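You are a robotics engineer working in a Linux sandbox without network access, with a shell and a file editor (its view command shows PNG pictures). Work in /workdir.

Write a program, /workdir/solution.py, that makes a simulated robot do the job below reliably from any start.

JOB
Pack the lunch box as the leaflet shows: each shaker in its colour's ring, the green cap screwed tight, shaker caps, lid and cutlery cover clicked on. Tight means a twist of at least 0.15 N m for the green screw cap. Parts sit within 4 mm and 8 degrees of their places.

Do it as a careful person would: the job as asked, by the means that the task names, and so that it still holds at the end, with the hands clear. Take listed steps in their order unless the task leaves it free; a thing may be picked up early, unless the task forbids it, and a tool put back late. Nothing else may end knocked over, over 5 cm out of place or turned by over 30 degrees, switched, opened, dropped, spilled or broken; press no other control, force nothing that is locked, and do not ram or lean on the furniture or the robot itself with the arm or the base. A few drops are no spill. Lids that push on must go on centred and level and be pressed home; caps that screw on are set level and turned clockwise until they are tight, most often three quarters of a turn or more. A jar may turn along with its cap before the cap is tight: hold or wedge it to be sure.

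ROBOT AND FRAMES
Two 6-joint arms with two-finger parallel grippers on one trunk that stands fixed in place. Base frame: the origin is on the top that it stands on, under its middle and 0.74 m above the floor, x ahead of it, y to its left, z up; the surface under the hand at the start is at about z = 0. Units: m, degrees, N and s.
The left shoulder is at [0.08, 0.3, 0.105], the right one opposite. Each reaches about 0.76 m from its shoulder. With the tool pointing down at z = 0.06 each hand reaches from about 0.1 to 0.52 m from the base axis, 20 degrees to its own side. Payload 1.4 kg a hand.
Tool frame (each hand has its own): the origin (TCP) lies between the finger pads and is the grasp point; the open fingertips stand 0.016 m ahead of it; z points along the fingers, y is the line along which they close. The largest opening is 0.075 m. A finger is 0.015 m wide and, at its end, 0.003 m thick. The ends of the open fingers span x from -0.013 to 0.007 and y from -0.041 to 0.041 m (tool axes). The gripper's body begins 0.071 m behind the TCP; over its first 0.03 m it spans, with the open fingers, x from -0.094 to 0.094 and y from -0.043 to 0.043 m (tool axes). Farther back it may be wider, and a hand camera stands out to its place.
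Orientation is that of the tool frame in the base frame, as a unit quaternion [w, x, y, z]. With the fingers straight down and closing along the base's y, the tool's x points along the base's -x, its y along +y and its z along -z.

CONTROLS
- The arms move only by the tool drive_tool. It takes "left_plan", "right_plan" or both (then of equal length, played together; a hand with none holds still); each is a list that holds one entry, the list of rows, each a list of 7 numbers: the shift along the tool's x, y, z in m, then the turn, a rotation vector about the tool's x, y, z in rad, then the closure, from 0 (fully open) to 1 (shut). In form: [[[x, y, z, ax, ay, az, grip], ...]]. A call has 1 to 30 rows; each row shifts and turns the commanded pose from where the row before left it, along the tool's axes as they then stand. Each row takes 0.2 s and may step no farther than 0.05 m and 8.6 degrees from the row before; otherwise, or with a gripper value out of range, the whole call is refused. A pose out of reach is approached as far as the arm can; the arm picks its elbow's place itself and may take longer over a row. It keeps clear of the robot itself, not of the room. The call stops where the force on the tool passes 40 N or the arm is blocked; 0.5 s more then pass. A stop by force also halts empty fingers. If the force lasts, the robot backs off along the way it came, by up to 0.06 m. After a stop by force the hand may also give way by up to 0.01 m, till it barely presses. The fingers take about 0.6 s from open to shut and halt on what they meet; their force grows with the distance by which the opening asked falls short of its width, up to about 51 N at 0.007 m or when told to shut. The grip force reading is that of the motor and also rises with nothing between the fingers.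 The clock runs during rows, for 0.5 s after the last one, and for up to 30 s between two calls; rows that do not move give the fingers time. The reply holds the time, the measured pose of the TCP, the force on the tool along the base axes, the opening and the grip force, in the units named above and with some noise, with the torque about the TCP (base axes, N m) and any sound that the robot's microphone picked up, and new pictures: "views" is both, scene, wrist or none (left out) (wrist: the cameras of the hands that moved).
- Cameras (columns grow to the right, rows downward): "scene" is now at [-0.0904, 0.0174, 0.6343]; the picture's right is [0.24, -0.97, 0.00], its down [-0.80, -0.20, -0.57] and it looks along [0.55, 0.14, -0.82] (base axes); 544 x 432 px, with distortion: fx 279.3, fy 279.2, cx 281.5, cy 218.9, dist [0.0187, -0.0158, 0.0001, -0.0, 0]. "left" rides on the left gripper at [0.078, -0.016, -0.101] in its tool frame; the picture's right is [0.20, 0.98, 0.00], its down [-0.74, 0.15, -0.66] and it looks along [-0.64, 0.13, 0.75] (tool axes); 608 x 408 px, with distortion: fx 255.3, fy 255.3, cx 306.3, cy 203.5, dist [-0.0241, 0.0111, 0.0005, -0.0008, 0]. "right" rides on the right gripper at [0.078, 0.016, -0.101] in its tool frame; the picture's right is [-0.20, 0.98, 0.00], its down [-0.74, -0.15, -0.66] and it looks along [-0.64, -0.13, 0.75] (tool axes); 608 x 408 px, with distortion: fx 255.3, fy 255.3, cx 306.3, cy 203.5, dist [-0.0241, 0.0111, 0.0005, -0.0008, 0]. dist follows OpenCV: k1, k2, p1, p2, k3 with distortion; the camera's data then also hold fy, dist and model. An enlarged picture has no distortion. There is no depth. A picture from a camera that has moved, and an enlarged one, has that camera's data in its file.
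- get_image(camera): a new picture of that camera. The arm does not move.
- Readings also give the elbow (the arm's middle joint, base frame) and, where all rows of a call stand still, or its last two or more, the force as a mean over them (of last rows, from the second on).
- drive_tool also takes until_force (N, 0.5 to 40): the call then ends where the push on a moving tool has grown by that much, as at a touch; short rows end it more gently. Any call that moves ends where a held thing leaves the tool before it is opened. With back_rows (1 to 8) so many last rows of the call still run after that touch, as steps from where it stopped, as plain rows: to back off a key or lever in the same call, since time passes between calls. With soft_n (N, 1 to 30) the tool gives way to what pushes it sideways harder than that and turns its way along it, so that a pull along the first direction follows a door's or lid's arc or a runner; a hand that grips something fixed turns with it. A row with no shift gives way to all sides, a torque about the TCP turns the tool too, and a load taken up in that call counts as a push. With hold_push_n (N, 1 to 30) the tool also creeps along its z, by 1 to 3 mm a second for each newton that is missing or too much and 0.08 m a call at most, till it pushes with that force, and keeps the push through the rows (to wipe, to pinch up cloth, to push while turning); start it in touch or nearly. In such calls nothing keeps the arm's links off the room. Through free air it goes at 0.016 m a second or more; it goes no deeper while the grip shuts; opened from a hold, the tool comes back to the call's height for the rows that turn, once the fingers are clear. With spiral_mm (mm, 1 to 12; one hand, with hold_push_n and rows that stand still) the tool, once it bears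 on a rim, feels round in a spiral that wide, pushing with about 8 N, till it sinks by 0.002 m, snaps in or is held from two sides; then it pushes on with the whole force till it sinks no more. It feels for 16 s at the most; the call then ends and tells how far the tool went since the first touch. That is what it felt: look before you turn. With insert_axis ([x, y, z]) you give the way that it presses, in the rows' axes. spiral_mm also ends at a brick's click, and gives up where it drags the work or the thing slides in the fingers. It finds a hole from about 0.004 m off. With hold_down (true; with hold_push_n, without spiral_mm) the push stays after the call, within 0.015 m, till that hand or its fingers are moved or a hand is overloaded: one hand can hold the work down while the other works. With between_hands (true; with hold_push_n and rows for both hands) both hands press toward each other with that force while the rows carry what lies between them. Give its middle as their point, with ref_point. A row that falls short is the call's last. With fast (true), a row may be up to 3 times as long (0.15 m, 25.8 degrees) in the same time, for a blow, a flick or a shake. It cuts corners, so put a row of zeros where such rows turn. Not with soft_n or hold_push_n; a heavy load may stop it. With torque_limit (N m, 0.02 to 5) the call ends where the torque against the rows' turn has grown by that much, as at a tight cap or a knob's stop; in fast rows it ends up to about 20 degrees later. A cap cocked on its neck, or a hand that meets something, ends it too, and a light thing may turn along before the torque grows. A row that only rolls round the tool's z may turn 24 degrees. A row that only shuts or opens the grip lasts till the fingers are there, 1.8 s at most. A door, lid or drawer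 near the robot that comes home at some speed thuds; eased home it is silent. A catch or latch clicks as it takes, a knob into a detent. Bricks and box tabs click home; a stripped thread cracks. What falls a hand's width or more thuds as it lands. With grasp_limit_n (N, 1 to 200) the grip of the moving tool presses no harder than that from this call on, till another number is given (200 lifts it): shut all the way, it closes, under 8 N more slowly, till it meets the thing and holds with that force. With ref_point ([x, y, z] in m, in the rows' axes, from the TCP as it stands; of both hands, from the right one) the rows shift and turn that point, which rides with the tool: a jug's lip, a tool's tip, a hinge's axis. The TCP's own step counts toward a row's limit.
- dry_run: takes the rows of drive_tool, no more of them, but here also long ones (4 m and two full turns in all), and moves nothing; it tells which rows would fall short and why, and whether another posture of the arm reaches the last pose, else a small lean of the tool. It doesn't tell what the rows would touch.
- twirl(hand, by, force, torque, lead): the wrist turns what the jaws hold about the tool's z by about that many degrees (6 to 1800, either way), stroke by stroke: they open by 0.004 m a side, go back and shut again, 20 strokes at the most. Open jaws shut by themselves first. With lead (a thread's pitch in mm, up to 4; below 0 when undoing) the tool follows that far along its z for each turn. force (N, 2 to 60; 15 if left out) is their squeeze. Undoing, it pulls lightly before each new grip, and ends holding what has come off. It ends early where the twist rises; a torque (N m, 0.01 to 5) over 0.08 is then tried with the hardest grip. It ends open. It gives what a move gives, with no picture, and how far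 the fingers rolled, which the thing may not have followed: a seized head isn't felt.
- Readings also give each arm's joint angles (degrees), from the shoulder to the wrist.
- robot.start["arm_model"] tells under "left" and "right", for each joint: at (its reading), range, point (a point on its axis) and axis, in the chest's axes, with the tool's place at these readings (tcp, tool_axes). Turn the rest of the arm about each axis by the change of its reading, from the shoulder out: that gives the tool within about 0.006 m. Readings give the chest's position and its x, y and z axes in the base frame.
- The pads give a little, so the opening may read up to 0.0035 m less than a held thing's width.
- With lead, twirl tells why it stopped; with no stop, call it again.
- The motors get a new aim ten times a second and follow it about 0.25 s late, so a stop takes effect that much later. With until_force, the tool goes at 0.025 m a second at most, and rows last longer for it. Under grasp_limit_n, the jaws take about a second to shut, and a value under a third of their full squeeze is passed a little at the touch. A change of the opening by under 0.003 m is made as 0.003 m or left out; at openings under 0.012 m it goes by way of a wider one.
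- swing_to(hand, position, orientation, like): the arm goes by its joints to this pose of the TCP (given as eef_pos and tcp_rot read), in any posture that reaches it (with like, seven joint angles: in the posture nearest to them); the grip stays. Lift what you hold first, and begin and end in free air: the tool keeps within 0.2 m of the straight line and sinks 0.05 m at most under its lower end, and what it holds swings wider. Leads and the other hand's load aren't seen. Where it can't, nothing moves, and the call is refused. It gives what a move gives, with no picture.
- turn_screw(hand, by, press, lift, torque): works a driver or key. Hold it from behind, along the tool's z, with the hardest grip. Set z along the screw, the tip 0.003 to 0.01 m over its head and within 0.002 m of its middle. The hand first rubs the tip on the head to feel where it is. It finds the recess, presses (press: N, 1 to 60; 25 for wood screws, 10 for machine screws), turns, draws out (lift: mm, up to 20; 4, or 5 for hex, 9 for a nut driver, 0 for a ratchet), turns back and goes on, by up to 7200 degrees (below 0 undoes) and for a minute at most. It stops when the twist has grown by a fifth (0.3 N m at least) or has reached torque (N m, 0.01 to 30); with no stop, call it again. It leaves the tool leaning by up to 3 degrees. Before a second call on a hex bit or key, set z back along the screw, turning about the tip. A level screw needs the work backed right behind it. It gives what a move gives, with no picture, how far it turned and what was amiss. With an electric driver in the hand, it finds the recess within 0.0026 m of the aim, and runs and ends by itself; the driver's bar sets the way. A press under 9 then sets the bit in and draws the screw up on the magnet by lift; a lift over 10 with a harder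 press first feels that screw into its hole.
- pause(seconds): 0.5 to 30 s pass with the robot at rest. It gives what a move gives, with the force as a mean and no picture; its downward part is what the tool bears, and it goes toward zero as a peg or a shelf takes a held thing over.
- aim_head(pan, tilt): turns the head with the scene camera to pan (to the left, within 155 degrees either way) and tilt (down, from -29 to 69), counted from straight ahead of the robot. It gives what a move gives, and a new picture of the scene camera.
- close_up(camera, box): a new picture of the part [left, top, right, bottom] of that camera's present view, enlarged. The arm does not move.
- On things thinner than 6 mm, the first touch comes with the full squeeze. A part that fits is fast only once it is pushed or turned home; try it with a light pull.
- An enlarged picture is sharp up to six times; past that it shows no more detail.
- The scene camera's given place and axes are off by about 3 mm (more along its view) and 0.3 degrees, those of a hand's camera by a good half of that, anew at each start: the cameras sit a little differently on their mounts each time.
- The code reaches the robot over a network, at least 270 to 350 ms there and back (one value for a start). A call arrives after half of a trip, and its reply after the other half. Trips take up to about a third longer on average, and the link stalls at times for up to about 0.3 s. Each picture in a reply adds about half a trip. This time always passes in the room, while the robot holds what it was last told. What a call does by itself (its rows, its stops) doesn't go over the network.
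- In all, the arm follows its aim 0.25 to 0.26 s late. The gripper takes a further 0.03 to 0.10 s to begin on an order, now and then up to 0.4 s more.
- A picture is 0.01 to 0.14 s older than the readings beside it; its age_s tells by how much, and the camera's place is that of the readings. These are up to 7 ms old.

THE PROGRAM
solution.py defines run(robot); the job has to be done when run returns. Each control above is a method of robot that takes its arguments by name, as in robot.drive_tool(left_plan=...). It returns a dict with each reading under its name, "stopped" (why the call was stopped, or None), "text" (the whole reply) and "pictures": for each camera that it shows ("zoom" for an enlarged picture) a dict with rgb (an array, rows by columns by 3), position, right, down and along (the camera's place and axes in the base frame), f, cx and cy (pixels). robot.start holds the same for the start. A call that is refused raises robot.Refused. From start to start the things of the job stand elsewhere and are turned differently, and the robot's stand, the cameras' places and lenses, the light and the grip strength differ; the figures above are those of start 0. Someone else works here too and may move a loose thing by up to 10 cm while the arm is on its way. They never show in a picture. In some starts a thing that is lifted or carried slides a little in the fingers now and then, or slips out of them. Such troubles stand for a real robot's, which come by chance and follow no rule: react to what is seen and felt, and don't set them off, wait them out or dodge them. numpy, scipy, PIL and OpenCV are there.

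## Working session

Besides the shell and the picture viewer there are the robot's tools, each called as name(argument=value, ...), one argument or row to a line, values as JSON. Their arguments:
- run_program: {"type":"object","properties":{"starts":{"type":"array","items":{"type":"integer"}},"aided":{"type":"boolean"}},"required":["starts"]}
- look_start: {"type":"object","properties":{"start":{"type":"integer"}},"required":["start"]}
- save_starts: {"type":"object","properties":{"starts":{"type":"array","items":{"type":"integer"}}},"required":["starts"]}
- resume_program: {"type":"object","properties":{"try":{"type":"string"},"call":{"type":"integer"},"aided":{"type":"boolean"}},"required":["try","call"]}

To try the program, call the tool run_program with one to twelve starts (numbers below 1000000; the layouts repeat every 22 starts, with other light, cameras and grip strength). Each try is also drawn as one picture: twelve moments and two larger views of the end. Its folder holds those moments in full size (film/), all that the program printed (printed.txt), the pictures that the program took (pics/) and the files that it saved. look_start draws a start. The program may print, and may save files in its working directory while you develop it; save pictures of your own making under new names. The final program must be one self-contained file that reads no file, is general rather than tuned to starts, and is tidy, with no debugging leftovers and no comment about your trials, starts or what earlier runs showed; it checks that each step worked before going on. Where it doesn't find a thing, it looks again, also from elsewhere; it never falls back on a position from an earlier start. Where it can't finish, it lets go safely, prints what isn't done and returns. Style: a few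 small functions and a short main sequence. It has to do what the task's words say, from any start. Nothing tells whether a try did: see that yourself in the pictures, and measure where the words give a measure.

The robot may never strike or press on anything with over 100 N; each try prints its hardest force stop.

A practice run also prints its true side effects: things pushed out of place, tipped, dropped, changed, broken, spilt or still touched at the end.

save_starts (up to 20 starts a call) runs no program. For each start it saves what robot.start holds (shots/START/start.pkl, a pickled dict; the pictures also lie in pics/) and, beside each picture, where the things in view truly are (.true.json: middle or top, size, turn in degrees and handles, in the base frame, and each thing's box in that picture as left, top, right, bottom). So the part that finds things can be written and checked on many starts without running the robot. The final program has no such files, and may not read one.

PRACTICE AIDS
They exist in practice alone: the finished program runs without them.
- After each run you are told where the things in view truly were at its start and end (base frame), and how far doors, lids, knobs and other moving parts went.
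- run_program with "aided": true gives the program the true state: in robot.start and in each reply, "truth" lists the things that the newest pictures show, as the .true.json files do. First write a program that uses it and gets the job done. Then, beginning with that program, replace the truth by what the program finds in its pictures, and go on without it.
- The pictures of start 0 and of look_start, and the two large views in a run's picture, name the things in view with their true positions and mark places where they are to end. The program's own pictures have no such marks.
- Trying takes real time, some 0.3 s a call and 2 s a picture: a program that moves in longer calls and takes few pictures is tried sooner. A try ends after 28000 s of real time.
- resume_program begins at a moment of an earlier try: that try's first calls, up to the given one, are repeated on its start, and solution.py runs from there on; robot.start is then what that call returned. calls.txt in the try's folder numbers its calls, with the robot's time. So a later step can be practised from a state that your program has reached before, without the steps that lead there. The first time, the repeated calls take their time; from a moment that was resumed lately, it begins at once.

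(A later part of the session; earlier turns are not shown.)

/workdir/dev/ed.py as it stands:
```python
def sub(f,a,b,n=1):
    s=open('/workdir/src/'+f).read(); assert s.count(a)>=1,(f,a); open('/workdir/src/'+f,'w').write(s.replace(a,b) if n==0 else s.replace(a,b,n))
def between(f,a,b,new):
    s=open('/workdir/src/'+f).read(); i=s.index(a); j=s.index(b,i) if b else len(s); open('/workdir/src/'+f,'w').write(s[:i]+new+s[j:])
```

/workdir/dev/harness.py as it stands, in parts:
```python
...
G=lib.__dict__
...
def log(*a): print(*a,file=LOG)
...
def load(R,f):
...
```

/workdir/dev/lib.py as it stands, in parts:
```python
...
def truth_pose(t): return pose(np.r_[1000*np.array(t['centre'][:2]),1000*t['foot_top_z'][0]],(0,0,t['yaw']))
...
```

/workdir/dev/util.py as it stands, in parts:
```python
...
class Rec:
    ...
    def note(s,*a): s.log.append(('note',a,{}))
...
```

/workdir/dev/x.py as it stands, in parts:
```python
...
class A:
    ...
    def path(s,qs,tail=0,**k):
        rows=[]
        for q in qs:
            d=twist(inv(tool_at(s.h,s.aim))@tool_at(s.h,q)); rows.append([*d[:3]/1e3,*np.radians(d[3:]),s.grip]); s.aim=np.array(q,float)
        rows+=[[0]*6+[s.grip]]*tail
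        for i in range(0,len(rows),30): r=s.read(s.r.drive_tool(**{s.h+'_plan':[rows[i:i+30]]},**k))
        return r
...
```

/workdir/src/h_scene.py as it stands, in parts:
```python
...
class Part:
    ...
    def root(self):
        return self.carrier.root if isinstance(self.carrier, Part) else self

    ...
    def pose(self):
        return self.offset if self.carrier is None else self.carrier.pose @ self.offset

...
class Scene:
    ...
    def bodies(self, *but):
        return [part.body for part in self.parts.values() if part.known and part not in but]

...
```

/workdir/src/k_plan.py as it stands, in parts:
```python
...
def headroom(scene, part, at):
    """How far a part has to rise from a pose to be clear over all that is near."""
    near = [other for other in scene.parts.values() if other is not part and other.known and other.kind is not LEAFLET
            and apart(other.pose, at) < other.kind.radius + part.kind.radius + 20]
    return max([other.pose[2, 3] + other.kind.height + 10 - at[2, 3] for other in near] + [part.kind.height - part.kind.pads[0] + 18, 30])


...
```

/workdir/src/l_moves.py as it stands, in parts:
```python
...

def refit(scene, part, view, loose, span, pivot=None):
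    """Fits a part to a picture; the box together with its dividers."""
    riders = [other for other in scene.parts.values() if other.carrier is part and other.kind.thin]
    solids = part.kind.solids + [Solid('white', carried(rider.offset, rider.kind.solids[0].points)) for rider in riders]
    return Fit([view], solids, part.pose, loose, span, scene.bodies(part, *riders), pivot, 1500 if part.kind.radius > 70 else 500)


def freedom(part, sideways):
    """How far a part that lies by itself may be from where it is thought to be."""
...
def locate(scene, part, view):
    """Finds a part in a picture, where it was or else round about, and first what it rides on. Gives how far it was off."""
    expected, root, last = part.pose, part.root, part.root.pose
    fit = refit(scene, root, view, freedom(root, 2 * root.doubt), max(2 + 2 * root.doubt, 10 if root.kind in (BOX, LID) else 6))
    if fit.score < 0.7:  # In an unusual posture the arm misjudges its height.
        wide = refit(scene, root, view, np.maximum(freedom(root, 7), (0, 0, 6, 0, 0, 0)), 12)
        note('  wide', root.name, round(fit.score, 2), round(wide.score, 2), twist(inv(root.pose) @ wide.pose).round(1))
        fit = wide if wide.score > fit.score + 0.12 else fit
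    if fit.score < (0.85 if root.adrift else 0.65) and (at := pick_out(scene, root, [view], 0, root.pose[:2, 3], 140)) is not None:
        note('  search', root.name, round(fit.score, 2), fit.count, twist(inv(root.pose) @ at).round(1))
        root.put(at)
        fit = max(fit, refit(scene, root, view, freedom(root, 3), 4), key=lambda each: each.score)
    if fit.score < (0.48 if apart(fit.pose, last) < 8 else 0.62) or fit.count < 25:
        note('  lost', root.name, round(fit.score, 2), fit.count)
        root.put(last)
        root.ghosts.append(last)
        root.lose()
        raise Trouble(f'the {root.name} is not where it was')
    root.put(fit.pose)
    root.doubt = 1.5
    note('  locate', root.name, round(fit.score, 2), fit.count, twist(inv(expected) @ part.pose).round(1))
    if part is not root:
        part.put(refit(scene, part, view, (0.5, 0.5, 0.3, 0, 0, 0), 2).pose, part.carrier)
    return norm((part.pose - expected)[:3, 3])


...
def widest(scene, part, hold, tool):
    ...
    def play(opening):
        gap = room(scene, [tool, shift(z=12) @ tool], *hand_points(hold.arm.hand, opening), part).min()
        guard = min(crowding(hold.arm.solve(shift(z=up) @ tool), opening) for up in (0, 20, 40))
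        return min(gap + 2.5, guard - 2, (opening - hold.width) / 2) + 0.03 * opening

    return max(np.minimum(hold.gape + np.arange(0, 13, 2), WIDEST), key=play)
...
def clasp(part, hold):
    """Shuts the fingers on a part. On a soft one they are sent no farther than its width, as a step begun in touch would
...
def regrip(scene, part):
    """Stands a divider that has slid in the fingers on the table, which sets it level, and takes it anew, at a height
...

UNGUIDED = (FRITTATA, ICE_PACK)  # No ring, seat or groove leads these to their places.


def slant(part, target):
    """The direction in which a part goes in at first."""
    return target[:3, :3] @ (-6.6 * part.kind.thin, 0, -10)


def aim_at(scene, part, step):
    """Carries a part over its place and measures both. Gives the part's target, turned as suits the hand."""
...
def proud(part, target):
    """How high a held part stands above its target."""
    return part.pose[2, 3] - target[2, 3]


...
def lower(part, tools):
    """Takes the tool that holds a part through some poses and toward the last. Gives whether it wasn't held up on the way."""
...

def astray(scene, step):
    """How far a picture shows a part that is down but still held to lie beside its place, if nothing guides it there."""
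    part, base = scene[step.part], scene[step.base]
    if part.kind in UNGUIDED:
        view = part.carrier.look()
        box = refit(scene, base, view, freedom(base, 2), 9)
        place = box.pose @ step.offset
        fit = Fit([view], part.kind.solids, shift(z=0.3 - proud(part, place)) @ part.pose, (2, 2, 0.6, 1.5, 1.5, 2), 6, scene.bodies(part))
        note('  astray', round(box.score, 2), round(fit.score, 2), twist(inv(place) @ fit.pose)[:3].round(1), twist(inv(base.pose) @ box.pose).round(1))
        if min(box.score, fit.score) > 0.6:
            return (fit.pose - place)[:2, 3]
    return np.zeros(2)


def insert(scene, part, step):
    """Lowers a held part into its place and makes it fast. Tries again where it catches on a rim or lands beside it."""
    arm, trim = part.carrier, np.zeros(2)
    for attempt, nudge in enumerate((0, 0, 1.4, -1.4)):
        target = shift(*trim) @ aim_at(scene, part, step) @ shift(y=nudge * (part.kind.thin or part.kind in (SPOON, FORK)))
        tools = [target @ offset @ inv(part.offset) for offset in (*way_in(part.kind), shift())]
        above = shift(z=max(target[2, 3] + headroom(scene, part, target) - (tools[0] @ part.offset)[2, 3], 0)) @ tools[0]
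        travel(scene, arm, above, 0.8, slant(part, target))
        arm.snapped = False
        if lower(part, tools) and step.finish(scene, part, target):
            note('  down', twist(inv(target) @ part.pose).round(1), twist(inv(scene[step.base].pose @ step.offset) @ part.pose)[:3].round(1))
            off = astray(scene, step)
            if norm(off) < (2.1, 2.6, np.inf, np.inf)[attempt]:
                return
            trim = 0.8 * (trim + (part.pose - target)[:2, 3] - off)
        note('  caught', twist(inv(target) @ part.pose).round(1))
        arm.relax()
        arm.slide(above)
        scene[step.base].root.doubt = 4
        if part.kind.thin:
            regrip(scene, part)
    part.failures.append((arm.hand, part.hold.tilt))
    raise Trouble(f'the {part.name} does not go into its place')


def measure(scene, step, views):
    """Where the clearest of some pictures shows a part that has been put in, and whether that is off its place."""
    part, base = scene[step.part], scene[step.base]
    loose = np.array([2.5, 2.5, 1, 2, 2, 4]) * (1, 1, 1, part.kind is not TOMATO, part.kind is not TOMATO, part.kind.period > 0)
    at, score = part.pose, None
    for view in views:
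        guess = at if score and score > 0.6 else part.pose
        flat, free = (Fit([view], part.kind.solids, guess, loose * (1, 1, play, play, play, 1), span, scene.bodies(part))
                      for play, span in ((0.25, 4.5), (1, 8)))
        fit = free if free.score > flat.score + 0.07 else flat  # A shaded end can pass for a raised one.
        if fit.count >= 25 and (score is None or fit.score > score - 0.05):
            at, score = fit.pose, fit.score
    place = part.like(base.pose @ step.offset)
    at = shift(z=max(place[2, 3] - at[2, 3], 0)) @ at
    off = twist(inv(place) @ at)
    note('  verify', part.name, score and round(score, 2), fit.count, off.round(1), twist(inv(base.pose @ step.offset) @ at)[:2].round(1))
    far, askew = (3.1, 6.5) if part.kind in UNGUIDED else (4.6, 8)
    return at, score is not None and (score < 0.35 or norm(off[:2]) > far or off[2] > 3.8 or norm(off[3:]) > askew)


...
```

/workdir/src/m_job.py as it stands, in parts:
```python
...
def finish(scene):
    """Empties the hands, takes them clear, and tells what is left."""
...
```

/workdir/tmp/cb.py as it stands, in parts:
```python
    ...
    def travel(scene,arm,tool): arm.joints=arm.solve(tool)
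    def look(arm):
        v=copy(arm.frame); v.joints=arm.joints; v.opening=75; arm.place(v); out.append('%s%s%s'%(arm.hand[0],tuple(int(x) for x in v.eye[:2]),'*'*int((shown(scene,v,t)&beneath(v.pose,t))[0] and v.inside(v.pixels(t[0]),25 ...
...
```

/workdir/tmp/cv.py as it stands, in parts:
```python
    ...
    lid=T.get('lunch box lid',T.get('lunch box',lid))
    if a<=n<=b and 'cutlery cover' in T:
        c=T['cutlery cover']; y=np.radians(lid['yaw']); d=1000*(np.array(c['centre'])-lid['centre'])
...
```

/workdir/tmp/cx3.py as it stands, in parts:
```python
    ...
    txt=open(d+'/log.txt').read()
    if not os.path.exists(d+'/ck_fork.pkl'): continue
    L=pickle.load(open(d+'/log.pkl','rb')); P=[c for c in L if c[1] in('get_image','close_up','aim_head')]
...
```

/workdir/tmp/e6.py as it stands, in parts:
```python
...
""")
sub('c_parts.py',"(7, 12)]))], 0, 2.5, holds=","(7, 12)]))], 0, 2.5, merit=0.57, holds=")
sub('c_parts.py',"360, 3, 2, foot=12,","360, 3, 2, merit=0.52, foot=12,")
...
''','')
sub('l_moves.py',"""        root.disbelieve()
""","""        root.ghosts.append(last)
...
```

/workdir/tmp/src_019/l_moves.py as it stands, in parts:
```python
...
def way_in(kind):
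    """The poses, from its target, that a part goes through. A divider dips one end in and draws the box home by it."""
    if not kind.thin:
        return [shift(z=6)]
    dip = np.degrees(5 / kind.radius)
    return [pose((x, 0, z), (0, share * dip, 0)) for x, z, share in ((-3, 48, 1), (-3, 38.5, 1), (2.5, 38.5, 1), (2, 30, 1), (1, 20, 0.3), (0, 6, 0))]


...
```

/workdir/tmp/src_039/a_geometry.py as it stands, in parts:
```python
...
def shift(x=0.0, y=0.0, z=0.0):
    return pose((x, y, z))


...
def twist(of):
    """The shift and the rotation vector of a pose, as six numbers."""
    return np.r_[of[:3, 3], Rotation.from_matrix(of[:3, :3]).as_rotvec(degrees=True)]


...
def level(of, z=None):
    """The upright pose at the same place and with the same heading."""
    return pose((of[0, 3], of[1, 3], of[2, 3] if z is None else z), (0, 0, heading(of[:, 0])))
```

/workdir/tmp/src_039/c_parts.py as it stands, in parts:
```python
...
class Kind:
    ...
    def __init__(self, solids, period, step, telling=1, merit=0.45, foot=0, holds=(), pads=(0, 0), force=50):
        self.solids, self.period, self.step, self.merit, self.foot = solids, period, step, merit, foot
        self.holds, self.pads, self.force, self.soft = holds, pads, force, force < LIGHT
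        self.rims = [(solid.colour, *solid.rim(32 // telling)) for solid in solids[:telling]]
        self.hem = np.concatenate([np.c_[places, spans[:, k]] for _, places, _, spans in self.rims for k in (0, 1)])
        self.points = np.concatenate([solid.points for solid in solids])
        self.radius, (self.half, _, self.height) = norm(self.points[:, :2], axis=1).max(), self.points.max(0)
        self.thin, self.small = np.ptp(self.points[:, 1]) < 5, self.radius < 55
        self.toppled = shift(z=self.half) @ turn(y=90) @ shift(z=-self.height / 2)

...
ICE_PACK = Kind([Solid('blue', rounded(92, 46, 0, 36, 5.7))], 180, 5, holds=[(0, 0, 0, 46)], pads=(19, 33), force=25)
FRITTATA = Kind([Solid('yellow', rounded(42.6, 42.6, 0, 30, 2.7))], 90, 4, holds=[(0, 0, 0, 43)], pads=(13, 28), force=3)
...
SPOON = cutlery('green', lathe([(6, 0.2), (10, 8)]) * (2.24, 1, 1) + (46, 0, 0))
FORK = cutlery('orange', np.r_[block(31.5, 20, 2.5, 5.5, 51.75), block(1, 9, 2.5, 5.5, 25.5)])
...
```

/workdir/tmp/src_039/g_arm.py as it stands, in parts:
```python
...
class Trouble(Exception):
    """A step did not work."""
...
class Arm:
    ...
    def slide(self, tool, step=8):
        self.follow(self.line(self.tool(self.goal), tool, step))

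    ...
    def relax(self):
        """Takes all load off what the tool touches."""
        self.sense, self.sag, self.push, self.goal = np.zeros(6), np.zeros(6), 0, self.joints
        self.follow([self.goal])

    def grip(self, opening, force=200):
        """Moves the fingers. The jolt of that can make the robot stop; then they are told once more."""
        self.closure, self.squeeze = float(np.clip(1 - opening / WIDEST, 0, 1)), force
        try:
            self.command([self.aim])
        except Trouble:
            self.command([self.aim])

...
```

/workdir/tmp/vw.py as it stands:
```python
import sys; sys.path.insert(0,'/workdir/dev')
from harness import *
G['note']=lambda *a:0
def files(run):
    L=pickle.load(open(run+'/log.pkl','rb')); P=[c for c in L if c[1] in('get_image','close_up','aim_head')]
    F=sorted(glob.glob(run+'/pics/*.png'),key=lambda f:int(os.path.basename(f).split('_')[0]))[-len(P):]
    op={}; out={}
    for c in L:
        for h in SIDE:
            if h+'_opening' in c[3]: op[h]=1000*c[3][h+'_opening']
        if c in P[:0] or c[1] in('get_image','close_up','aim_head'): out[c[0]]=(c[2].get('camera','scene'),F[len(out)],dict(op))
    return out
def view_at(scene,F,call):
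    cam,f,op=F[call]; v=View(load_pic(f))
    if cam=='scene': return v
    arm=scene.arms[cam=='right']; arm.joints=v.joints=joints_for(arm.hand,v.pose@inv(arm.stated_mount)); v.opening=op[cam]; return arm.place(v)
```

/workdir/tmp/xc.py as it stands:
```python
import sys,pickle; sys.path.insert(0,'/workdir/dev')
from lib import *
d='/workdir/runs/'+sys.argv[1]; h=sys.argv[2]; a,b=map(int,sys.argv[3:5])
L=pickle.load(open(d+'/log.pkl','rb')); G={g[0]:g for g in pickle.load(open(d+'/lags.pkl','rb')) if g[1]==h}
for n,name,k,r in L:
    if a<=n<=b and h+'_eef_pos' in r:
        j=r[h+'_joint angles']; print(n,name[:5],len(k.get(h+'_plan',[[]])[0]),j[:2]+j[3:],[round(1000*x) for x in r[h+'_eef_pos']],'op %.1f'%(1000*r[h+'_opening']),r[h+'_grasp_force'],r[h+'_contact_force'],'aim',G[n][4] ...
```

View /workdir/tmp/a.png

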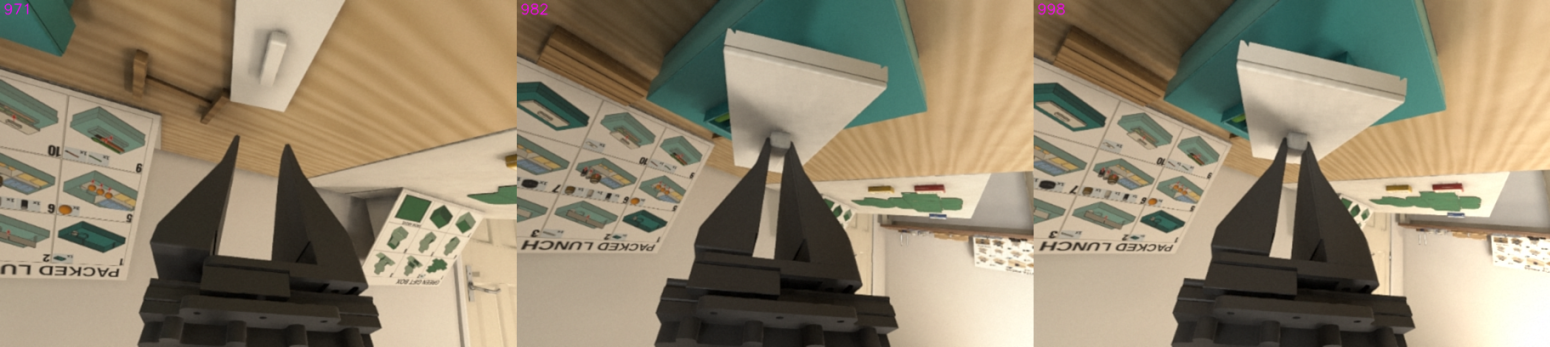

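```bash
cd /workdir; cat src/h_scene.py; sed -n 110,203p src/d_fit.py
```

```text
# ---------------------------------------------------------------- the scene

SURE = 0.15  # A find is beyond doubt with so much more than its kind's merit.


class Part:
    """A thing in the room. It rides on its carrier, a part or an arm, if it has one.

    `doubt` is how far off its place may be. One that is `adrift` has been lost and may lie on anything; `ghosts` are
    the places where it was looked for in vain."""

    def __init__(self, name, kind):
        self.name, self.kind, self.carrier, self.offset = name, kind, None, shift(z=kind.foot)
        self.found, self.adrift, self.doubt, self.ghosts, self.pulls = False, False, 7.0, [], []
        self.period, self.hold, self.origin, self.lookout, self.failures = kind.period, None, None, None, []

    @property
    def root(self):
        return self.carrier.root if isinstance(self.carrier, Part) else self

    @property
    def known(self):
        return self.root.found

    @property
    def pose(self):
        return self.offset if self.carrier is None else self.carrier.pose @ self.offset

    @property
    def fallen(self):
        return lean(self.pose) > 60

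    @property
    def footing(self):
        """The level pose under it."""
        return level(self.pose, self.pose[2, 3] - self.kind.half * self.fallen)

    @property
    def steady(self):
        """Its pose to plan a grip for: level unless it clearly leans, with the same place for the fingers."""
        lift = shift(z=np.mean(self.kind.pads))
        return self.pose if lean(self.pose) > 6 else level(self.pose @ lift) @ inv(lift)

    @property
    def body(self):
        return self.kind.solids, self.pose

    @property
    def hem(self):
        return carried(self.pose, self.kind.hem)

    def put(self, at, carrier=None):
        self.found, self.carrier, self.offset = True, carrier, at if carrier is None else inv(carrier.pose) @ at

    def lose(self, z=None):
        self.put(level(self.footing, max(self.footing[2, 3], 0) if z is None else z))
        self.found, self.adrift, self.doubt = False, True, 7.0

    def like(self, at):
        """Of the poses that look the same as this one, the one nearest to the part's present heading."""
        off = heading(at[:, 0]) - heading(self.pose[:, 0])
        return at @ turn(z=(wrapped(off, self.period) if self.period else 0) - off)


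class Scene:
    """The robot and what it knows of the things round it."""

    def __init__(self, robot):
        self.robot = robot
        self.arms = [Arm(robot, hand) for hand in SIDE]
        self.parts = {name: Part(name, kind) for name, kind in THINGS.items()}
        self.done, self.borders = set(), None

    def __getitem__(self, name):
        return self.parts[name]

    @property
    def zone(self):
        """The middle and the radius of where the things of the job may lie, which is before their leaflet."""
        leaflet = self['leaflet']
        return (carried(leaflet.pose, (-200, 0, 0))[:2], 660) if leaflet.known else ((250, 0), 1000)

    def bodies(self, *but):
        return [part.body for part in self.parts.values() if part.known and part not in but]

    def loose(self):
        """The things of the job that lie by themselves."""
        return [part for part in self.parts.values() if part.kind.holds and part.carrier is None]

    def stake_out(self):
        """Takes the stretch of table that the things of the job lie on as the one to work in."""
        self.borders = ConvexHull(np.concatenate([part.hem[:, :2] for part in self.loose() if part.known])).equations

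    def beyond(self, points):
        return (points[..., :2] @ self.borders[:, :2].T + self.borders[:, 2]).max(-1)


def ground(scene, part, at):
    """The height of what a part would lie on at this place."""
    flat = [other.body for other in scene.parts.values() if other.known and other.kind in (TRAY, DISH, BOX, LID, COVER)]
    return max(100 - cast(flat, np.r_[at[:2, 3], 100], np.array([[0, 0, -1.0]]))[0][0], 0) if part.kind.small else at[2, 3]


def pick_out(scene, part, views, surer=0.0, around=(250, 0), radius=1000):
    """Where some pictures show a part lying, apart from other things that are known; None if they don't."""
    kind, best, found = part.kind, part.kind.merit + surer, None
    taken = [other.body for other in scene.parts.values() if other is not part and other.known
             and (other.kind.solids[0].colour == kind.solids[0].colour or other.kind in (LEAFLET, BOARD) or other.kind.small)]
    for shape in (kind, kind.on_side) if part.adrift and kind in (POT, SALT, PEPPER, FRITTATA) else (kind,):
        for merit, at, view in search(views, shape, part.footing[2, 3], np.array(around), radius, taken):
            sight = view.eye - at[:3, 3]
            at = shift(*sight * (ground(scene, part, at) - at[2, 3]) / sight[2]) @ at
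            at = part.like(at) if shape is kind else at @ kind.toppled
            merit -= 0.17 * any(apart(at, ghost) < 20 for ghost in part.ghosts)
            if merit > best:
                best, found = merit, at
    return found


def find(scene, parts, views, *zone):
    """Puts those of some parts that are missing where the pictures show them."""
    for part in parts:
        if not part.known and (at := pick_out(scene, part, views, *zone)) is not None:
            part.put(at)


def orient(scene, views):
    """Takes the empty box to lie end for end, if its white and black rings show clearly better that way."""
    def merit(at):
        fits = (Fit([view], BOX.solids[1:5], at, (3, 3, 0, 0, 0, 0), 4, [(BOX.solids[:1], at)], most=150) for view in views)
        return max(fit.score * min(fit.count / 50, 1) for fit in fits)

    box = scene['box']
    if box.known and not scene.done and merit(box.pose @ turn(z=180)) > max(merit(box.pose) + 0.3, 0.58):
        box.put(box.pose @ turn(z=180))


def head_view(scene, pan, crops):
    """Enlarged pictures from the head at this pan. `crops` gives their boxes for the whole picture."""
    whole = View(scene.robot.aim_head(pan=pan, tilt=58)['pictures']['scene'])
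    views = [View(scene.robot.close_up(camera='scene', box=box)['pictures']['zoom']) for box in crops(whole)]
    for view in views:
        view.screens = [body for arm in scene.arms for body in arm.bodies()]
    return views


def halves(view):
    boxes = (np.tile(view.centre, 2) + view.focal[0] * np.array([-0.35, y - 0.28, 0.35, y + 0.28]) for y in (-0.24, 0.24))
    return [[int(edge) for edge in box] for box in boxes]


def survey(scene, parts, postures):
    """Looks the table over from the head for these parts, with the arms out of the way in some postures.
    Gives the pictures."""
    views, leaflet = [], scene['leaflet']
    for posture in postures:
        for arm in scene.arms:
            stow(scene, arm, posture)
        views += [view for pan in (-70, -42, -14, 70, 42, 14) for view in head_view(scene, pan, halves)]
    arms = [view.screens for view in views]
    for part in parts:
        for view, screens in zip(views, arms):
            view.screens = screens + [leaflet.body] * leaflet.known
        if part.name == 'rack':
            for _, at, _ in search(views, RACKED, 0, np.zeros(2), 1200)[:1]:
                part.put(at)
                scene['long divider'].put(at @ shift(0, 22, 6))
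                scene['short divider'].put(at @ shift(0, -22, 6))
        elif part.name == 'rest':
            if scene['fork'].known:
                part.put(level(scene['fork'].pose, 0) @ shift(y=26.5))
        else:
            if part.adrift:
                find(scene, [part], views, SURE, part.pose[:2, 3], 150)
            find(scene, [part], views, *((SURE, *scene.zone) if part.kind.holds else ()))
    orient(scene, views)
    return views
        self.change = np.array([np.subtract(COLOURS[b][0], COLOURS[a][0]) for a, b in colour[::2, keep].T]).reshape(-1, 3)
        self.change[:, 0] = np.sign(self.change[:, 0]) * np.maximum(abs(self.change[:, 0]) - 0.7, 0) / 2
        self.coloured = norm(self.change, axis=1) > 0.1

    def _edge_points(self, solids, at, most):
        view, eye = self.view, carried(inv(at), self.view.eye)
        start, end, first, second = np.concatenate([solid.edges for solid in solids]).transpose(1, 0, 2)
        horizon = ((start - eye) * first).sum(1) * ((start - eye) * second).sum(1) < 0
        keep = horizon | ((first * second).sum(1) < 0.8)
        start, way = start[keep], (end - start)[keep]
        length = np.r_[0, norm(way, axis=1).cumsum()]
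        mark = np.linspace(0, length[-1], 8 * most + 2)[1:-1]
        edge = np.searchsorted(length, mark) - 1
        along = way[edge] / norm(way[edge], axis=1, keepdims=True)
        points = start[edge] + along * (mark - length[edge])[:, None]
        shown = np.flatnonzero(view.inside(view.pixels(carried(at, points))))
        apart = 2.5 * norm(eye) / view.focal[0] / (mark[1] - mark[0])
        shown = shown[::int(max(len(shown) / most, apart, 0.5) + 0.5)]
        return points[shown], along[shown]

    def search(self, span):
        """Looks across each edge point. Gives the offsets (pixels) and strengths of the likely edges there."""
        pitch = max(1.0, span / 16)
        steps = np.arange(-np.ceil(span / pitch) - 4, np.ceil(span / pitch) + 5) * pitch
        line = self.origin[:, None] + steps[:, None] * self.across[:, None]
        side = self.across[:, None, ::-1] * (1.2, -1.2)
        colours = (self.view.sample(line) + self.view.sample(line + side) + self.view.sample(line - side)) / 3
        profile = tints(colours)
        slope, contrast = (norm(values[:, 4:-2] - values[:, 2:-4], axis=2) for values in (colours, profile))
        before, peak, after = slope[:, :-2], slope[:, 1:-1], slope[:, 2:]
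        offset = steps[4:-4] + pitch * np.clip((after - before) / (2 * (2 * peak - before - after) + 1e-6), -0.5, 0.5)
        strength = ((peak >= before) & (peak > after)) * (1 - 1 / (1 + (contrast[:, 1:-1] / 0.07) ** 2))
        step = (profile[:, 6:-2] + profile[:, 7:-1] - profile[:, 2:-6] - profile[:, 1:-7]) / 2
        match = np.einsum('psc,pc->ps', step, self.change) / ((self.change ** 2).sum(1, keepdims=True) + 1e-6)
        return offset, strength * np.where(self.coloured[:, None], np.clip(2.5 * match - 0.2, 0.03, 1), 0.5)

    def misses(self, at):
        """How far each point lies across its edge from where the search began, and how that goes with the pose."""
        tried = [at] + [at @ pose(d[:3], d[3:]) for d in 0.01 * np.eye(6)]
        across = ((self.view.pixels([carried(t, self.points) for t in tried]) - self.origin) * self.across).sum(2)
        return across[0], (across[1:] - across[0]).T / 0.01


class Fit:
    """Fits a body's pose to its edges in some views.

    `loose` says how far the body may have shifted and turned from the guess, about the pose `pivot` if one is
    given, and `span` how far to look for edges. `score` is the share of colour edges that the pictures bear out,
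    `doubt` what is left uncertain."""

    def __init__(self, views, solids, guess, loose, span, others=(), pivot=None, most=500):
        self.guess, self.pose = guess, guess
        self.score, self.count, self.doubt = 0.0, 0, np.maximum(loose, 1e-3)
        lever = np.eye(4) if pivot is None else inv(pivot) @ guess
        seen = np.array([twist(lever @ pose(d[:3], d[3:]) @ inv(lever)) for d in 0.01 * np.eye(6)]) / 0.01 / self.doubt
        self.prior = seen @ seen.T
        for wide in (span, span / 2.5, span / 8):
            self.outlines = [Outline(view, solids, self.pose, others, most) for view in views]
            self.outlines = [outline for outline in self.outlines if len(outline.points) > 5]
            if not self.outlines:
                return
            scales = [self._scale(outline) for outline in self.outlines]
            found = [outline.search(max(wide * s, 4)) for outline, s in zip(self.outlines, scales)]
            for window in wide * np.array([0.6, 0.4, 0.28, 0.2]):
                self._step(found, scales, window, wide == span)
        self._rate(found, scales)

    def _scale(self, outline):
        """Pixels to the millimetre."""
        return outline.view.focal[0] / np.median(norm(carried(self.pose, outline.points) - outline.view.eye, axis=1))

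    def _step(self, found, scales, within, coarse):
        weight = self.prior
        pull = -weight @ twist(inv(self.guess) @ self.pose)
        for outline, (offset, strength), scale in zip(self.outlines, found, scales):
            now, slope = outline.misses(self.pose)
            miss, window = offset - now[:, None], max(within * scale, 0.9)
            belief = strength * np.exp(-0.5 * (miss / window) ** 2)
            belief *= np.where(outline.coloured, 1, 0.3 if coarse else 1)[:, None] / (belief.sum(1, keepdims=True) + 0.15)
            trust = min(30 / len(now), 1) / max(min(window, 2.5), 0.25 * scale) ** 2
            weight = weight + trust * slope.T @ (slope * belief.sum(1, keepdims=True))
            pull = pull + trust * slope.T @ (belief * miss).sum(1)
        step = np.linalg.solve(weight, pull)
        self.pose, self.doubt = self.pose @ pose(step[:3], step[3:]), np.sqrt(np.diag(inv(weight)))

    def _rate(self, found, scales):
        borne, coloured = [], []
        for outline, (offset, strength), scale in zip(self.outlines, found, scales):
            close = abs(offset - outline.misses(self.pose)[0][:, None]) < max(1.3, 0.7 * scale)
            borne.append(np.minimum((strength * close).max(1) / 0.4, 1))
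            coloured.append(outline.coloured)
        borne, coloured = np.concatenate(borne), np.concatenate(coloured)
        self.count = len(borne)
        self.score = np.average(borne, weights=np.where(coloured, 1, 0.15))
```

```bash
cd /workdir; cat > tmp/sc.py <<'E'
import sys,glob,re,numpy as np
out={}
for r in sys.argv[1:]:
  for f in glob.glob('/workdir/runs/%s_*/log.txt'%r):
    for l in open(f):
        m=re.match(r'  (locate|in hand) ([a-z ]+?)( \d)? (\d\.\d+) (\d+) ',l)
        if m: out.setdefault((m[1],m[2]),[]).append(float(m[4]))
for k,v in sorted(out.items()): print(k,len(v),np.percentile(v,[0,2,10,25,50]).round(2))
E
python3 tmp/sc.py 043 044 046 047
```

```text
('in hand', 'black cap') 48 [0.73 0.75 0.84 0.88 0.94]
('in hand', 'cover') 65 [0.22 0.26 0.49 0.75 0.88]
('in hand', 'fork') 55 [0.48 0.5  0.72 0.84 0.91]
('in hand', 'frittata') 121 [0.83 0.87 0.92 0.97 0.99]
('in hand', 'green cap') 43 [0.76 0.79 0.82 0.87 0.89]
('in hand', 'ice pack') 62 [0.94 0.94 0.97 0.98 0.99]
('in hand', 'lid') 44 [0.73 0.75 0.79 0.82 0.84]
('in hand', 'pepper shaker') 64 [0.68 0.69 0.81 0.88 0.92]
('in hand', 'pot') 46 [0.79 0.85 0.92 0.94 0.97]
('in hand', 'salt shaker') 45 [0.81 0.87 0.92 0.95 0.98]
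('in hand', 'spoon') 45 [0.85 0.9  0.93 0.99 1.  ]
('in hand', 'tomato') 146 [0.35 0.46 0.59 0.75 0.87]
('in hand', 'white cap') 53 [0.44 0.76 0.85 0.89 0.93]
('locate', 'black cap') 99 [0.9  0.9  0.94 0.97 0.99]
('locate', 'box') 1406 [0.61 0.68 0.73 0.78 0.83]
('locate', 'cover') 161 [0.65 0.7  0.74 0.85 0.96]
('locate', 'fork') 95 [0.51 0.64 0.82 0.88 0.93]
('locate', 'frittata') 253 [0.69 0.81 0.86 0.9  0.94]
('locate', 'green cap') 87 [0.7  0.73 0.78 0.82 0.84]
('locate', 'ice pack') 114 [0.64 0.82 0.97 1.   1.  ]
('locate', 'lid') 426 [0.6  0.74 0.84 0.87 0.9 ]
('locate', 'long divider') 50 [0.54 0.58 0.75 0.77 0.85]
('locate', 'pepper shaker') 105 [0.72 0.76 0.82 0.88 0.92]
('locate', 'pot') 95 [0.72 0.77 0.82 0.89 0.93]
('locate', 'salt shaker') 91 [0.69 0.77 0.85 0.91 0.95]
('locate', 'short divider') 47 [0.71 0.73 0.81 0.84 0.87]
('locate', 'spoon') 122 [0.59 0.75 0.82 0.88 0.96]
('locate', 'tomato') 313 [0.63 0.82 0.91 0.97 1.  ]
('locate', 'white cap') 114 [0.76 0.82 0.86 0.92 0.97]
```

```bash
cd /workdir; cat > tmp/e1.py <<'E'
import sys; sys.path.insert(0,'/workdir/dev')
from ed import *
sub('l_moves.py','''def refit(scene, part, view, loose, span, pivot=None):
    """Fits a part to a picture; the box together with its dividers."""''','''def refit(scene, part, view, loose, span, pivot=None, guess=None):
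    """Fits a part to a picture; the box together with its dividers."""''')
sub('l_moves.py','''    return Fit([view], solids, part.pose, loose, span, scene.bodies(part, *riders), pivot, 1500 if part.kind.radius > 70 else 500)
''','''    guess = part.pose if guess is None else guess
    return Fit([view], solids, guess, loose, span, scene.bodies(part, *riders), pivot, 1500 if part.kind.radius > 70 else 500)


def lengthwise(scene, part, view, fit):
    """A long part fits fairly well by its sides alone. So unless a fit is good, other places along the part are tried."""
    if fit.score > 0.87 or not part.kind.long:
        return fit
    guesses = (level(fit.pose, part.pose[2, 3]) @ shift(x=along) for along in (0, -11, 11, -22, 22, -33, 33))
    other = max((refit(scene, part, view, freedom(part, 4), 7, guess=guess) for guess in guesses), key=lambda each: each.score)
    note('  lengthwise', part.name, round(fit.score, 2), round(other.score, 2), twist(inv(fit.pose) @ other.pose).round(1))
    return other if other.score > fit.score + 0.08 else fit
''')
sub('c_parts.py','''        self.thin, self.small = np.ptp(self.points[:, 1]) < 5, self.radius < 55
''','''        length, width, _ = np.ptp(self.points, axis=0)
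        self.thin, self.long, self.small = width < 5, length > 1.9 * width, self.radius < 55
''')
E
python3 tmp/e1.py; mkdir -p tmp/w; cd tmp/w; cat > ../lw.py <<'E'
import sys; sys.path.insert(0,'/workdir/tmp')
from vw import *
G['note']=print
run='/workdir/runs/047_start196'; scene=load(None,run+'/ck_fork.pkl'); F=files(run)
L={c[0]:c for c in pickle.load(open(run+'/log.pkl','rb'))}
c=scene['cover']
for call in (944,953,956,965,969,971):
    if call not in F: print(call,'none'); continue
    T=[t for t in L[call][3]['truth'] if t['name']=='cutlery cover']
    if not T: continue
    v=view_at(scene,F,call); t=level(truth_pose(T[0]),0)
    for a in (0,8,-8,16,-16,28,-28):
        c.put(t@shift(x=a)); f=refit(scene,c,v,freedom(c,3),6); t0=time.process_time(); G['note']=lambda *a:0; g=lengthwise(scene,c,v,f)
        print(call,a,'%.2f'%f.score,twist(inv(t)@f.pose)[:3].round(1),'-> %.2f'%g.score,twist(inv(t)@g.pose)[:3].round(1),'%.1fs'%(time.process_time()-t0))
E
python3 ../lw.py
```

```text
944 0 0.95 [-2.6  7.3 -0.4] -> 0.95 [-2.6  7.3 -0.4] 0.0s
944 8 0.78 [6.4 7.1 0. ] -> 0.95 [-2.7  7.3 -0.3] 0.2s
944 -8 0.95 [-3.   7.2 -0.1] -> 0.95 [-3.   7.2 -0.1] 0.0s
944 16 0.58 [13.7  7.1 -0. ] -> 0.95 [-2.5  7.3 -0.4] 0.2s
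944 -16 0.75 [-11.2   7.1   0.7] -> 0.95 [-2.6  7.3 -0.4] 0.2s
944 28 0.52 [28.6  6.9  0.2] -> 0.95 [-2.7  7.3 -0.3] 0.2s
944 -28 0.58 [-27.1   7.2   0.2] -> 0.95 [-2.7  7.3 -0.3] 0.2s
953 0 0.94 [-1.5  7.7  0. ] -> 0.94 [-1.5  7.7  0. ] 0.0s
953 8 0.73 [7.8 7.4 0.7] -> 0.93 [-1.5  7.7  0.1] 0.2s
953 -8 0.74 [-7.5  7.4  0.9] -> 0.93 [-1.7  7.7  0.2] 0.2s
953 16 0.73 [8.6 7.6 0.2] -> 0.93 [-1.5  7.7  0. ] 0.2s
953 -16 0.71 [-13.2   7.2   1.7] -> 0.93 [-1.5  7.7  0. ] 0.2s
953 28 0.47 [27.2  7.2  0.5] -> 0.93 [-1.2  7.8 -0.1] 0.2s
953 -28 0.54 [-27.4   7.6   0.8] -> 0.94 [-1.2  7.8 -0.2] 0.2s
956 0 0.94 [-2.6  5.6  1.3] -> 0.94 [-2.6  5.6  1.3] 0.0s
956 8 0.71 [8.8 5.4 1.5] -> 0.95 [-2.7  5.7  1.2] 0.2s
956 -8 0.95 [-2.7  5.6  1.3] -> 0.95 [-2.7  5.6  1.3] 0.0s
956 16 0.69 [15.7  5.4  1.5] -> 0.95 [-2.6  5.7  1.2] 0.2s
956 -16 0.71 [-16.2   5.6   1.4] -> 0.95 [-2.7  5.7  1.1] 0.2s
956 28 0.67 [28.   5.3  1.5] -> 0.95 [-2.7  5.7  1.1] 0.1s
956 -28 0.68 [-28.9   5.6   1.4] -> 0.95 [-2.6  5.7  1.2] 0.2s
965 0 0.94 [-2.3  5.6  1.9] -> 0.94 [-2.3  5.6  1.9] 0.0s
965 8 0.71 [8.8 5.7 1.9] -> 0.94 [-2.4  5.8  1.5] 0.1s
965 -8 0.94 [-2.4  5.7  1.7] -> 0.94 [-2.4  5.7  1.7] 0.0s
965 16 0.70 [15.5  5.7  1.9] -> 0.94 [-2.4  5.8  1.5] 0.1s
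965 -16 0.70 [-16.4   5.4   1.9] -> 0.94 [-2.4  5.9  1.5] 0.2s
965 28 0.66 [28.1  5.9  1.9] -> 0.93 [-2.4  5.8  1.5] 0.1s
965 -28 0.67 [-27.6   5.3   1.9] -> 0.94 [-2.4  5.8  1.5] 0.2s
969 0 0.98 [-2.5  5.1  2.5] -> 0.98 [-2.5  5.1  2.5] 0.0s
969 8 0.98 [0.1 5.2 1.8] -> 0.98 [0.1 5.2 1.8] 0.0s
969 -8 0.98 [-3.3  5.   2.9] -> 0.98 [-3.3  5.   2.9] 0.0s
969 16 0.74 [14.1  5.2  2.4] -> 0.98 [-2.4  5.1  2.5] 0.2s
969 -16 0.75 [-16.7   4.9   2.6] -> 0.98 [-2.9  5.   2.7] 0.1s
969 28 0.65 [27.3  5.3  2.4] -> 0.98 [-2.9  5.   2.7] 0.2s
969 -28 0.73 [-27.9   4.8   2.8] -> 0.98 [-2.9  5.   2.7] 0.1s
971 0 0.98 [-2.6  5.2  2.4] -> 0.98 [-2.6  5.2  2.4] 0.0s
971 8 0.97 [0.2 5.4 1.7] -> 0.97 [0.2 5.4 1.7] 0.0s
971 -8 0.98 [-3.2  5.2  2.8] -> 0.98 [-3.2  5.2  2.8] 0.0s
971 16 0.73 [12.9  5.4  2.2] -> 0.98 [-3.1  5.2  2.7] 0.2s
971 -16 0.76 [-16.8   5.1   2.5] -> 0.98 [-2.9  5.2  2.6] 0.1s
971 28 0.66 [26.9  5.5  2.3] -> 0.98 [-2.9  5.2  2.6] 0.1s
971 -28 0.73 [-28.    5.    2.6] -> 0.98 [-2.9  5.2  2.6] 0.1s
```

```bash
cd /workdir; cat > tmp/e2.py <<'E'
import sys; sys.path.insert(0,'/workdir/dev')
from ed import *
sub('c_parts.py','length > 1.9 * width, self','5 < width < length / 1.9, self')
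sub('l_moves.py','''        fit = wide if wide.score > fit.score + 0.12 else fit
''','''        fit = wide if wide.score > fit.score + 0.12 else fit
    fit = lengthwise(scene, root, view, fit)
''')
sub('l_moves.py','''        return min(gap + 2.5, guard - 2, (opening - hold.width) / 2) + 0.03 * opening
''','''        return min(gap + 2.5, guard - 2, (opening - hold.width) / 2) + (0.03 if gap > 0 else -0.2) * (opening - hold.gape)
''')
sub('l_moves.py','''UNGUIDED = (FRITTATA, ICE_PACK)  # No ring, seat or groove leads these to their places.
''','''CUTLERY = (SPOON, FORK)
# No ring or seat leads these to their places. So far off they may seem to lie.
UNGUIDED = {FRITTATA: 3.1, ICE_PACK: 3.1, SPOON: 3.7, FORK: 3.7}
''')
between('l_moves.py','def astray','def measure','''def astray(scene, step):
    """How far a picture shows a part that is down, between the fingers, to lie beside its place, if nothing guides it."""
    part, base = scene[step.part], scene[step.base]
    arm = part.carrier
    if part.kind in CUTLERY:  # Fingertips that stand out beneath it hold it above the floor.
        arm.relax()
        arm.grip(part.hold.gape, part.kind.force)
    if part.kind in UNGUIDED:
        view = arm.look()
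        under = refit(scene, base, view, freedom(base, 2), 9)
        place = under.pose @ step.offset
        fit = Fit([view], part.kind.solids, shift(z=0.3 - proud(part, place)) @ part.pose, (2, 2, 0.6, 1.5, 1.5, 2), 6, scene.bodies(part))
        note('  astray', round(under.score, 2), round(fit.score, 2), twist(inv(place) @ fit.pose)[:3].round(1), twist(inv(base.pose) @ under.pose).round(1))
        if min(under.score, fit.score) > 0.6:
            return (fit.pose - place)[:2, 3]
    return np.zeros(2)


def insert(scene, part, step):
    """Lowers a held part into its place and makes it fast. Tries again where it catches on a rim or lands beside it."""
    arm, trim = part.carrier, np.zeros(2)
    for attempt, nudge in enumerate((0, 0, 1.4, -1.4)):
        nudge *= part.kind.thin or part.kind in CUTLERY and not trim.any()
        target = shift(*trim) @ aim_at(scene, part, step) @ shift(y=nudge)
        tools = [target @ offset @ inv(part.offset) for offset in (*way_in(part.kind), shift())]
        above = shift(z=max(target[2, 3] + headroom(scene, part, target) - (tools[0] @ part.offset)[2, 3], 0)) @ tools[0]
        travel(scene, arm, above, 0.8, slant(part, target))
        arm.snapped = False
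        if lower(part, tools) and step.finish(scene, part, target):
            note('  down', twist(inv(target) @ part.pose).round(1), twist(inv(scene[step.base].pose @ step.offset) @ part.pose)[:3].round(1))
            off = astray(scene, step)
            if norm(off) < (2.1, 2.6, np.inf, np.inf)[attempt] + 0.4 * (part.kind in CUTLERY):
                return
            trim = 0.8 * (trim + (part.pose - target)[:2, 3] - off)
            if part.kind in CUTLERY:
                clasp(part, part.hold)
        note('  caught', twist(inv(target) @ part.pose).round(1))
        arm.relax()
        arm.slide(above)
        scene[step.base].root.doubt = 4
        if part.kind.thin:
            regrip(scene, part)
    part.failures.append((arm.hand, part.hold.tilt))
    raise Trouble(f'the {part.name} does not go into its place')


''')
sub('l_moves.py','''(3.1, 6.5) if part.kind in UNGUIDED''','''(UNGUIDED[part.kind], 6.5) if part.kind in UNGUIDED''')
E
python3 tmp/e2.py; cat dev/wrapper.py; sed -n '/--- short divider/,/checkpoint short/p' runs/047_start78/log.txt | cut -c1-200; python3 tmp/xc.py 047_start78 left 186 198 | cut -c1-200
```

```text
import sys; sys.path.insert(0,'/workdir/dev')
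from harness import *
@main
def run(R):
    scene=R.scene=Scene(R)
    get_ready(scene); save(scene,'calibrated')
    R.aim_head(pan=heading(scene['box'].pose[:,3]-HEAD)*.6,tilt=55)
    log('survey',survey_errors(R,scene))
    work(scene); finish(scene)
--- short divider # 158
plan short divider 5.3 ('left', 24.0) None 2.2 2.6
  blur short divider 0.89
  locate short divider 0.83 310 [ 5.9 -2.  -0.9 -0.4 -0.  -0.4]
    settle 0 0.9 [-0.2  0.1  0.2]
  grasp short divider [-0.3  0.2  0.   0.1 -0.2 -0.1] opening 2.1 3 51.0
  along short divider 0.77 159 0.84 0.01 [ 0.8  0.8  0.   0.4 -0.   0.5] [np.float64(0.77), np.float64(0.52), np.float64(0.75), np.float64(0.6), np.float64(0.19)]
  blur box 0.98
  locate box 0.86 635 [ 0.2 -0.9 -0.7 -0.  -0.2 -0.1]
  along short divider 0.98 215 0.03 0.01 [ 0.  -0.5 -0.   0.   0.  -0.4] [np.float64(0.98)]
  regrip [240. 580.   0.  -0.  -0.  60.]
    settle 4 11.9 [-6.4  0.  -8.4]
    settle 12 5.5 [ -5.6  -0.4 -12.7]
  table 1.4
    settle 0 1.5 [-1.  -0.7 -0.1]
#194 STOP stopped in row 1 (left hand): the force on the tool passed its limit at 40 N (the readings are from after the stop); the commanded pose is now the measured one
  along short divider 0.97 218 0.83 0.26 [ 0.8  0.6  0.   0.2 -0.   0.2] [np.float64(0.97)]
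  blur box 0.98
  locate box 0.87 635 [-0.3  0.  -0.1 -0.  -0.1 -0.1]
  along short divider 0.97 218 -0.07 -0.07 [-0.1 -0.1 -0.   0.   0.  -0.1] [np.float64(0.97)]
    at [-0.1  0.1 -0.2 -0.1 -0.1 -0.1]
    at [-3.9 -0.1 -1.1  0.1 -1.3 -0.4]
    at [-5.7 -0.4  2.3 -0.4 -1.6  0. ]
    at [-1.7 -0.2  0.8 -0.3 -0.5  0. ]
    settle 0 3.1 [ 0.4  0.1 -0.9]
  down [-0.9  0.1  0.5 -0.   0.3  0. ] [-0.9  0.1  0.5]
  blur short divider 1.41
  side view 0.67 [ -9. -49.  15.  17. -20.  79.]
  locate box 0.84 838 [1.2 1.1 0.5 0.1 0.1 0.1]
  verify short divider 0.88 215 [-0.   0.  -0.   0.2  0.  -0. ] [-0.  0.]
  TRUE [  0.8  -0.7   4.  -90. ] tilt 0 top 40
== checkpoint short divider call 214 t 489.9 cpu 25
186 drive 3 [-57.5, -3.1, 128.8, 30.3, 91.2, 0.0] [217, 553, 37] op 13.1 0.0 [-1.1, -1.3, -0.8] aim [-57.5  -2.8 128.7  30.6  91.1   0.2]
187 drive 4 [-57.9, -0.5, 129.1, 28.5, 90.3, -0.1] [219, 554, 25] op 13.1 0.1 [0.8, -0.1, 1.5] aim [-58.2   0.3 129.9  27.9  89.8  -0.6]
188 drive 4 [-57.8, 0.2, 129.6, 27.7, 90.3, -0.1] [218, 553, 20] op 13.1 0.1 [0.2, 0.1, 0.7] aim [-58.1   0.7 130.5  26.9  90.   -0.6]
189 drive 4 [-57.9, 0.2, 130.0, 27.1, 90.3, -0.1] [218, 554, 18] op 13.0 0.0 [0.7, -0.7, 6.2] aim [-58.1   0.9 131.2  25.7  90.2  -0.5]
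190 drive 3 [-57.8, 0.1, 130.0, 27.1, 90.4, -0.1] [218, 554, 19] op 13.0 0.0 [0.1, -0.3, 2.6] aim [-57.8   0.1 130.   27.1  90.4  -0.1]
191 drive 8 [-57.7, -2.2, 126.8, 32.9, 90.5, 0.0] [218, 552, 40] op 13.1 0.1 [0.0, -0.3, -2.1] aim [-57.8  -3.3 125.7  33.7  90.6  -0.1]
192 drive 3 [-57.7, -1.9, 126.8, 32.6, 90.4, 0.0] [218, 552, 39] op 13.1 0.1 [0.3, -1.1, 1.3] aim [-57.8  -1.1 127.5  31.7  90.6  -0.1]
193 drive 4 [-57.8, -1.5, 127.2, 31.4, 90.4, 0.0] [219, 555, 36] op 13.1 0.0 [0.2, -0.2, 1.1] aim [-57.9  -0.9 128.1  30.5  90.7  -0.1]
194 drive 3 [-57.7, -1.6, 127.2, 31.3, 90.5, 0.0] [219, 555, 37] op 2.9 2.5 [-0.5, 0.4, 0.5] aim [-57.9  -0.9 128.1  30.5  90.7  -0.1]
195 swing 0 [-57.7, -1.6, 127.2, 31.3, 90.5, 0.0] [219, 555, 37] op 2.9 2.6 [0.1, 0.0, 0.0] aim 
196 drive 3 [-57.7, -1.6, 127.2, 31.3, 90.5, 0.0] [219, 555, 37] op 1.9 51.4 [1.5, 0.6, -0.1] aim [-57.8  -1.6 127.2  31.4  90.5  -0. ]
198 drive 9 [-57.5, -5.0, 119.2, 43.5, 90.6, 0.2] [217, 550, 84] op 1.9 51.8 [0.8, -0.1, -1.4] aim [-57.8  -5.9 118.   44.1  90.6  -0.1]
```

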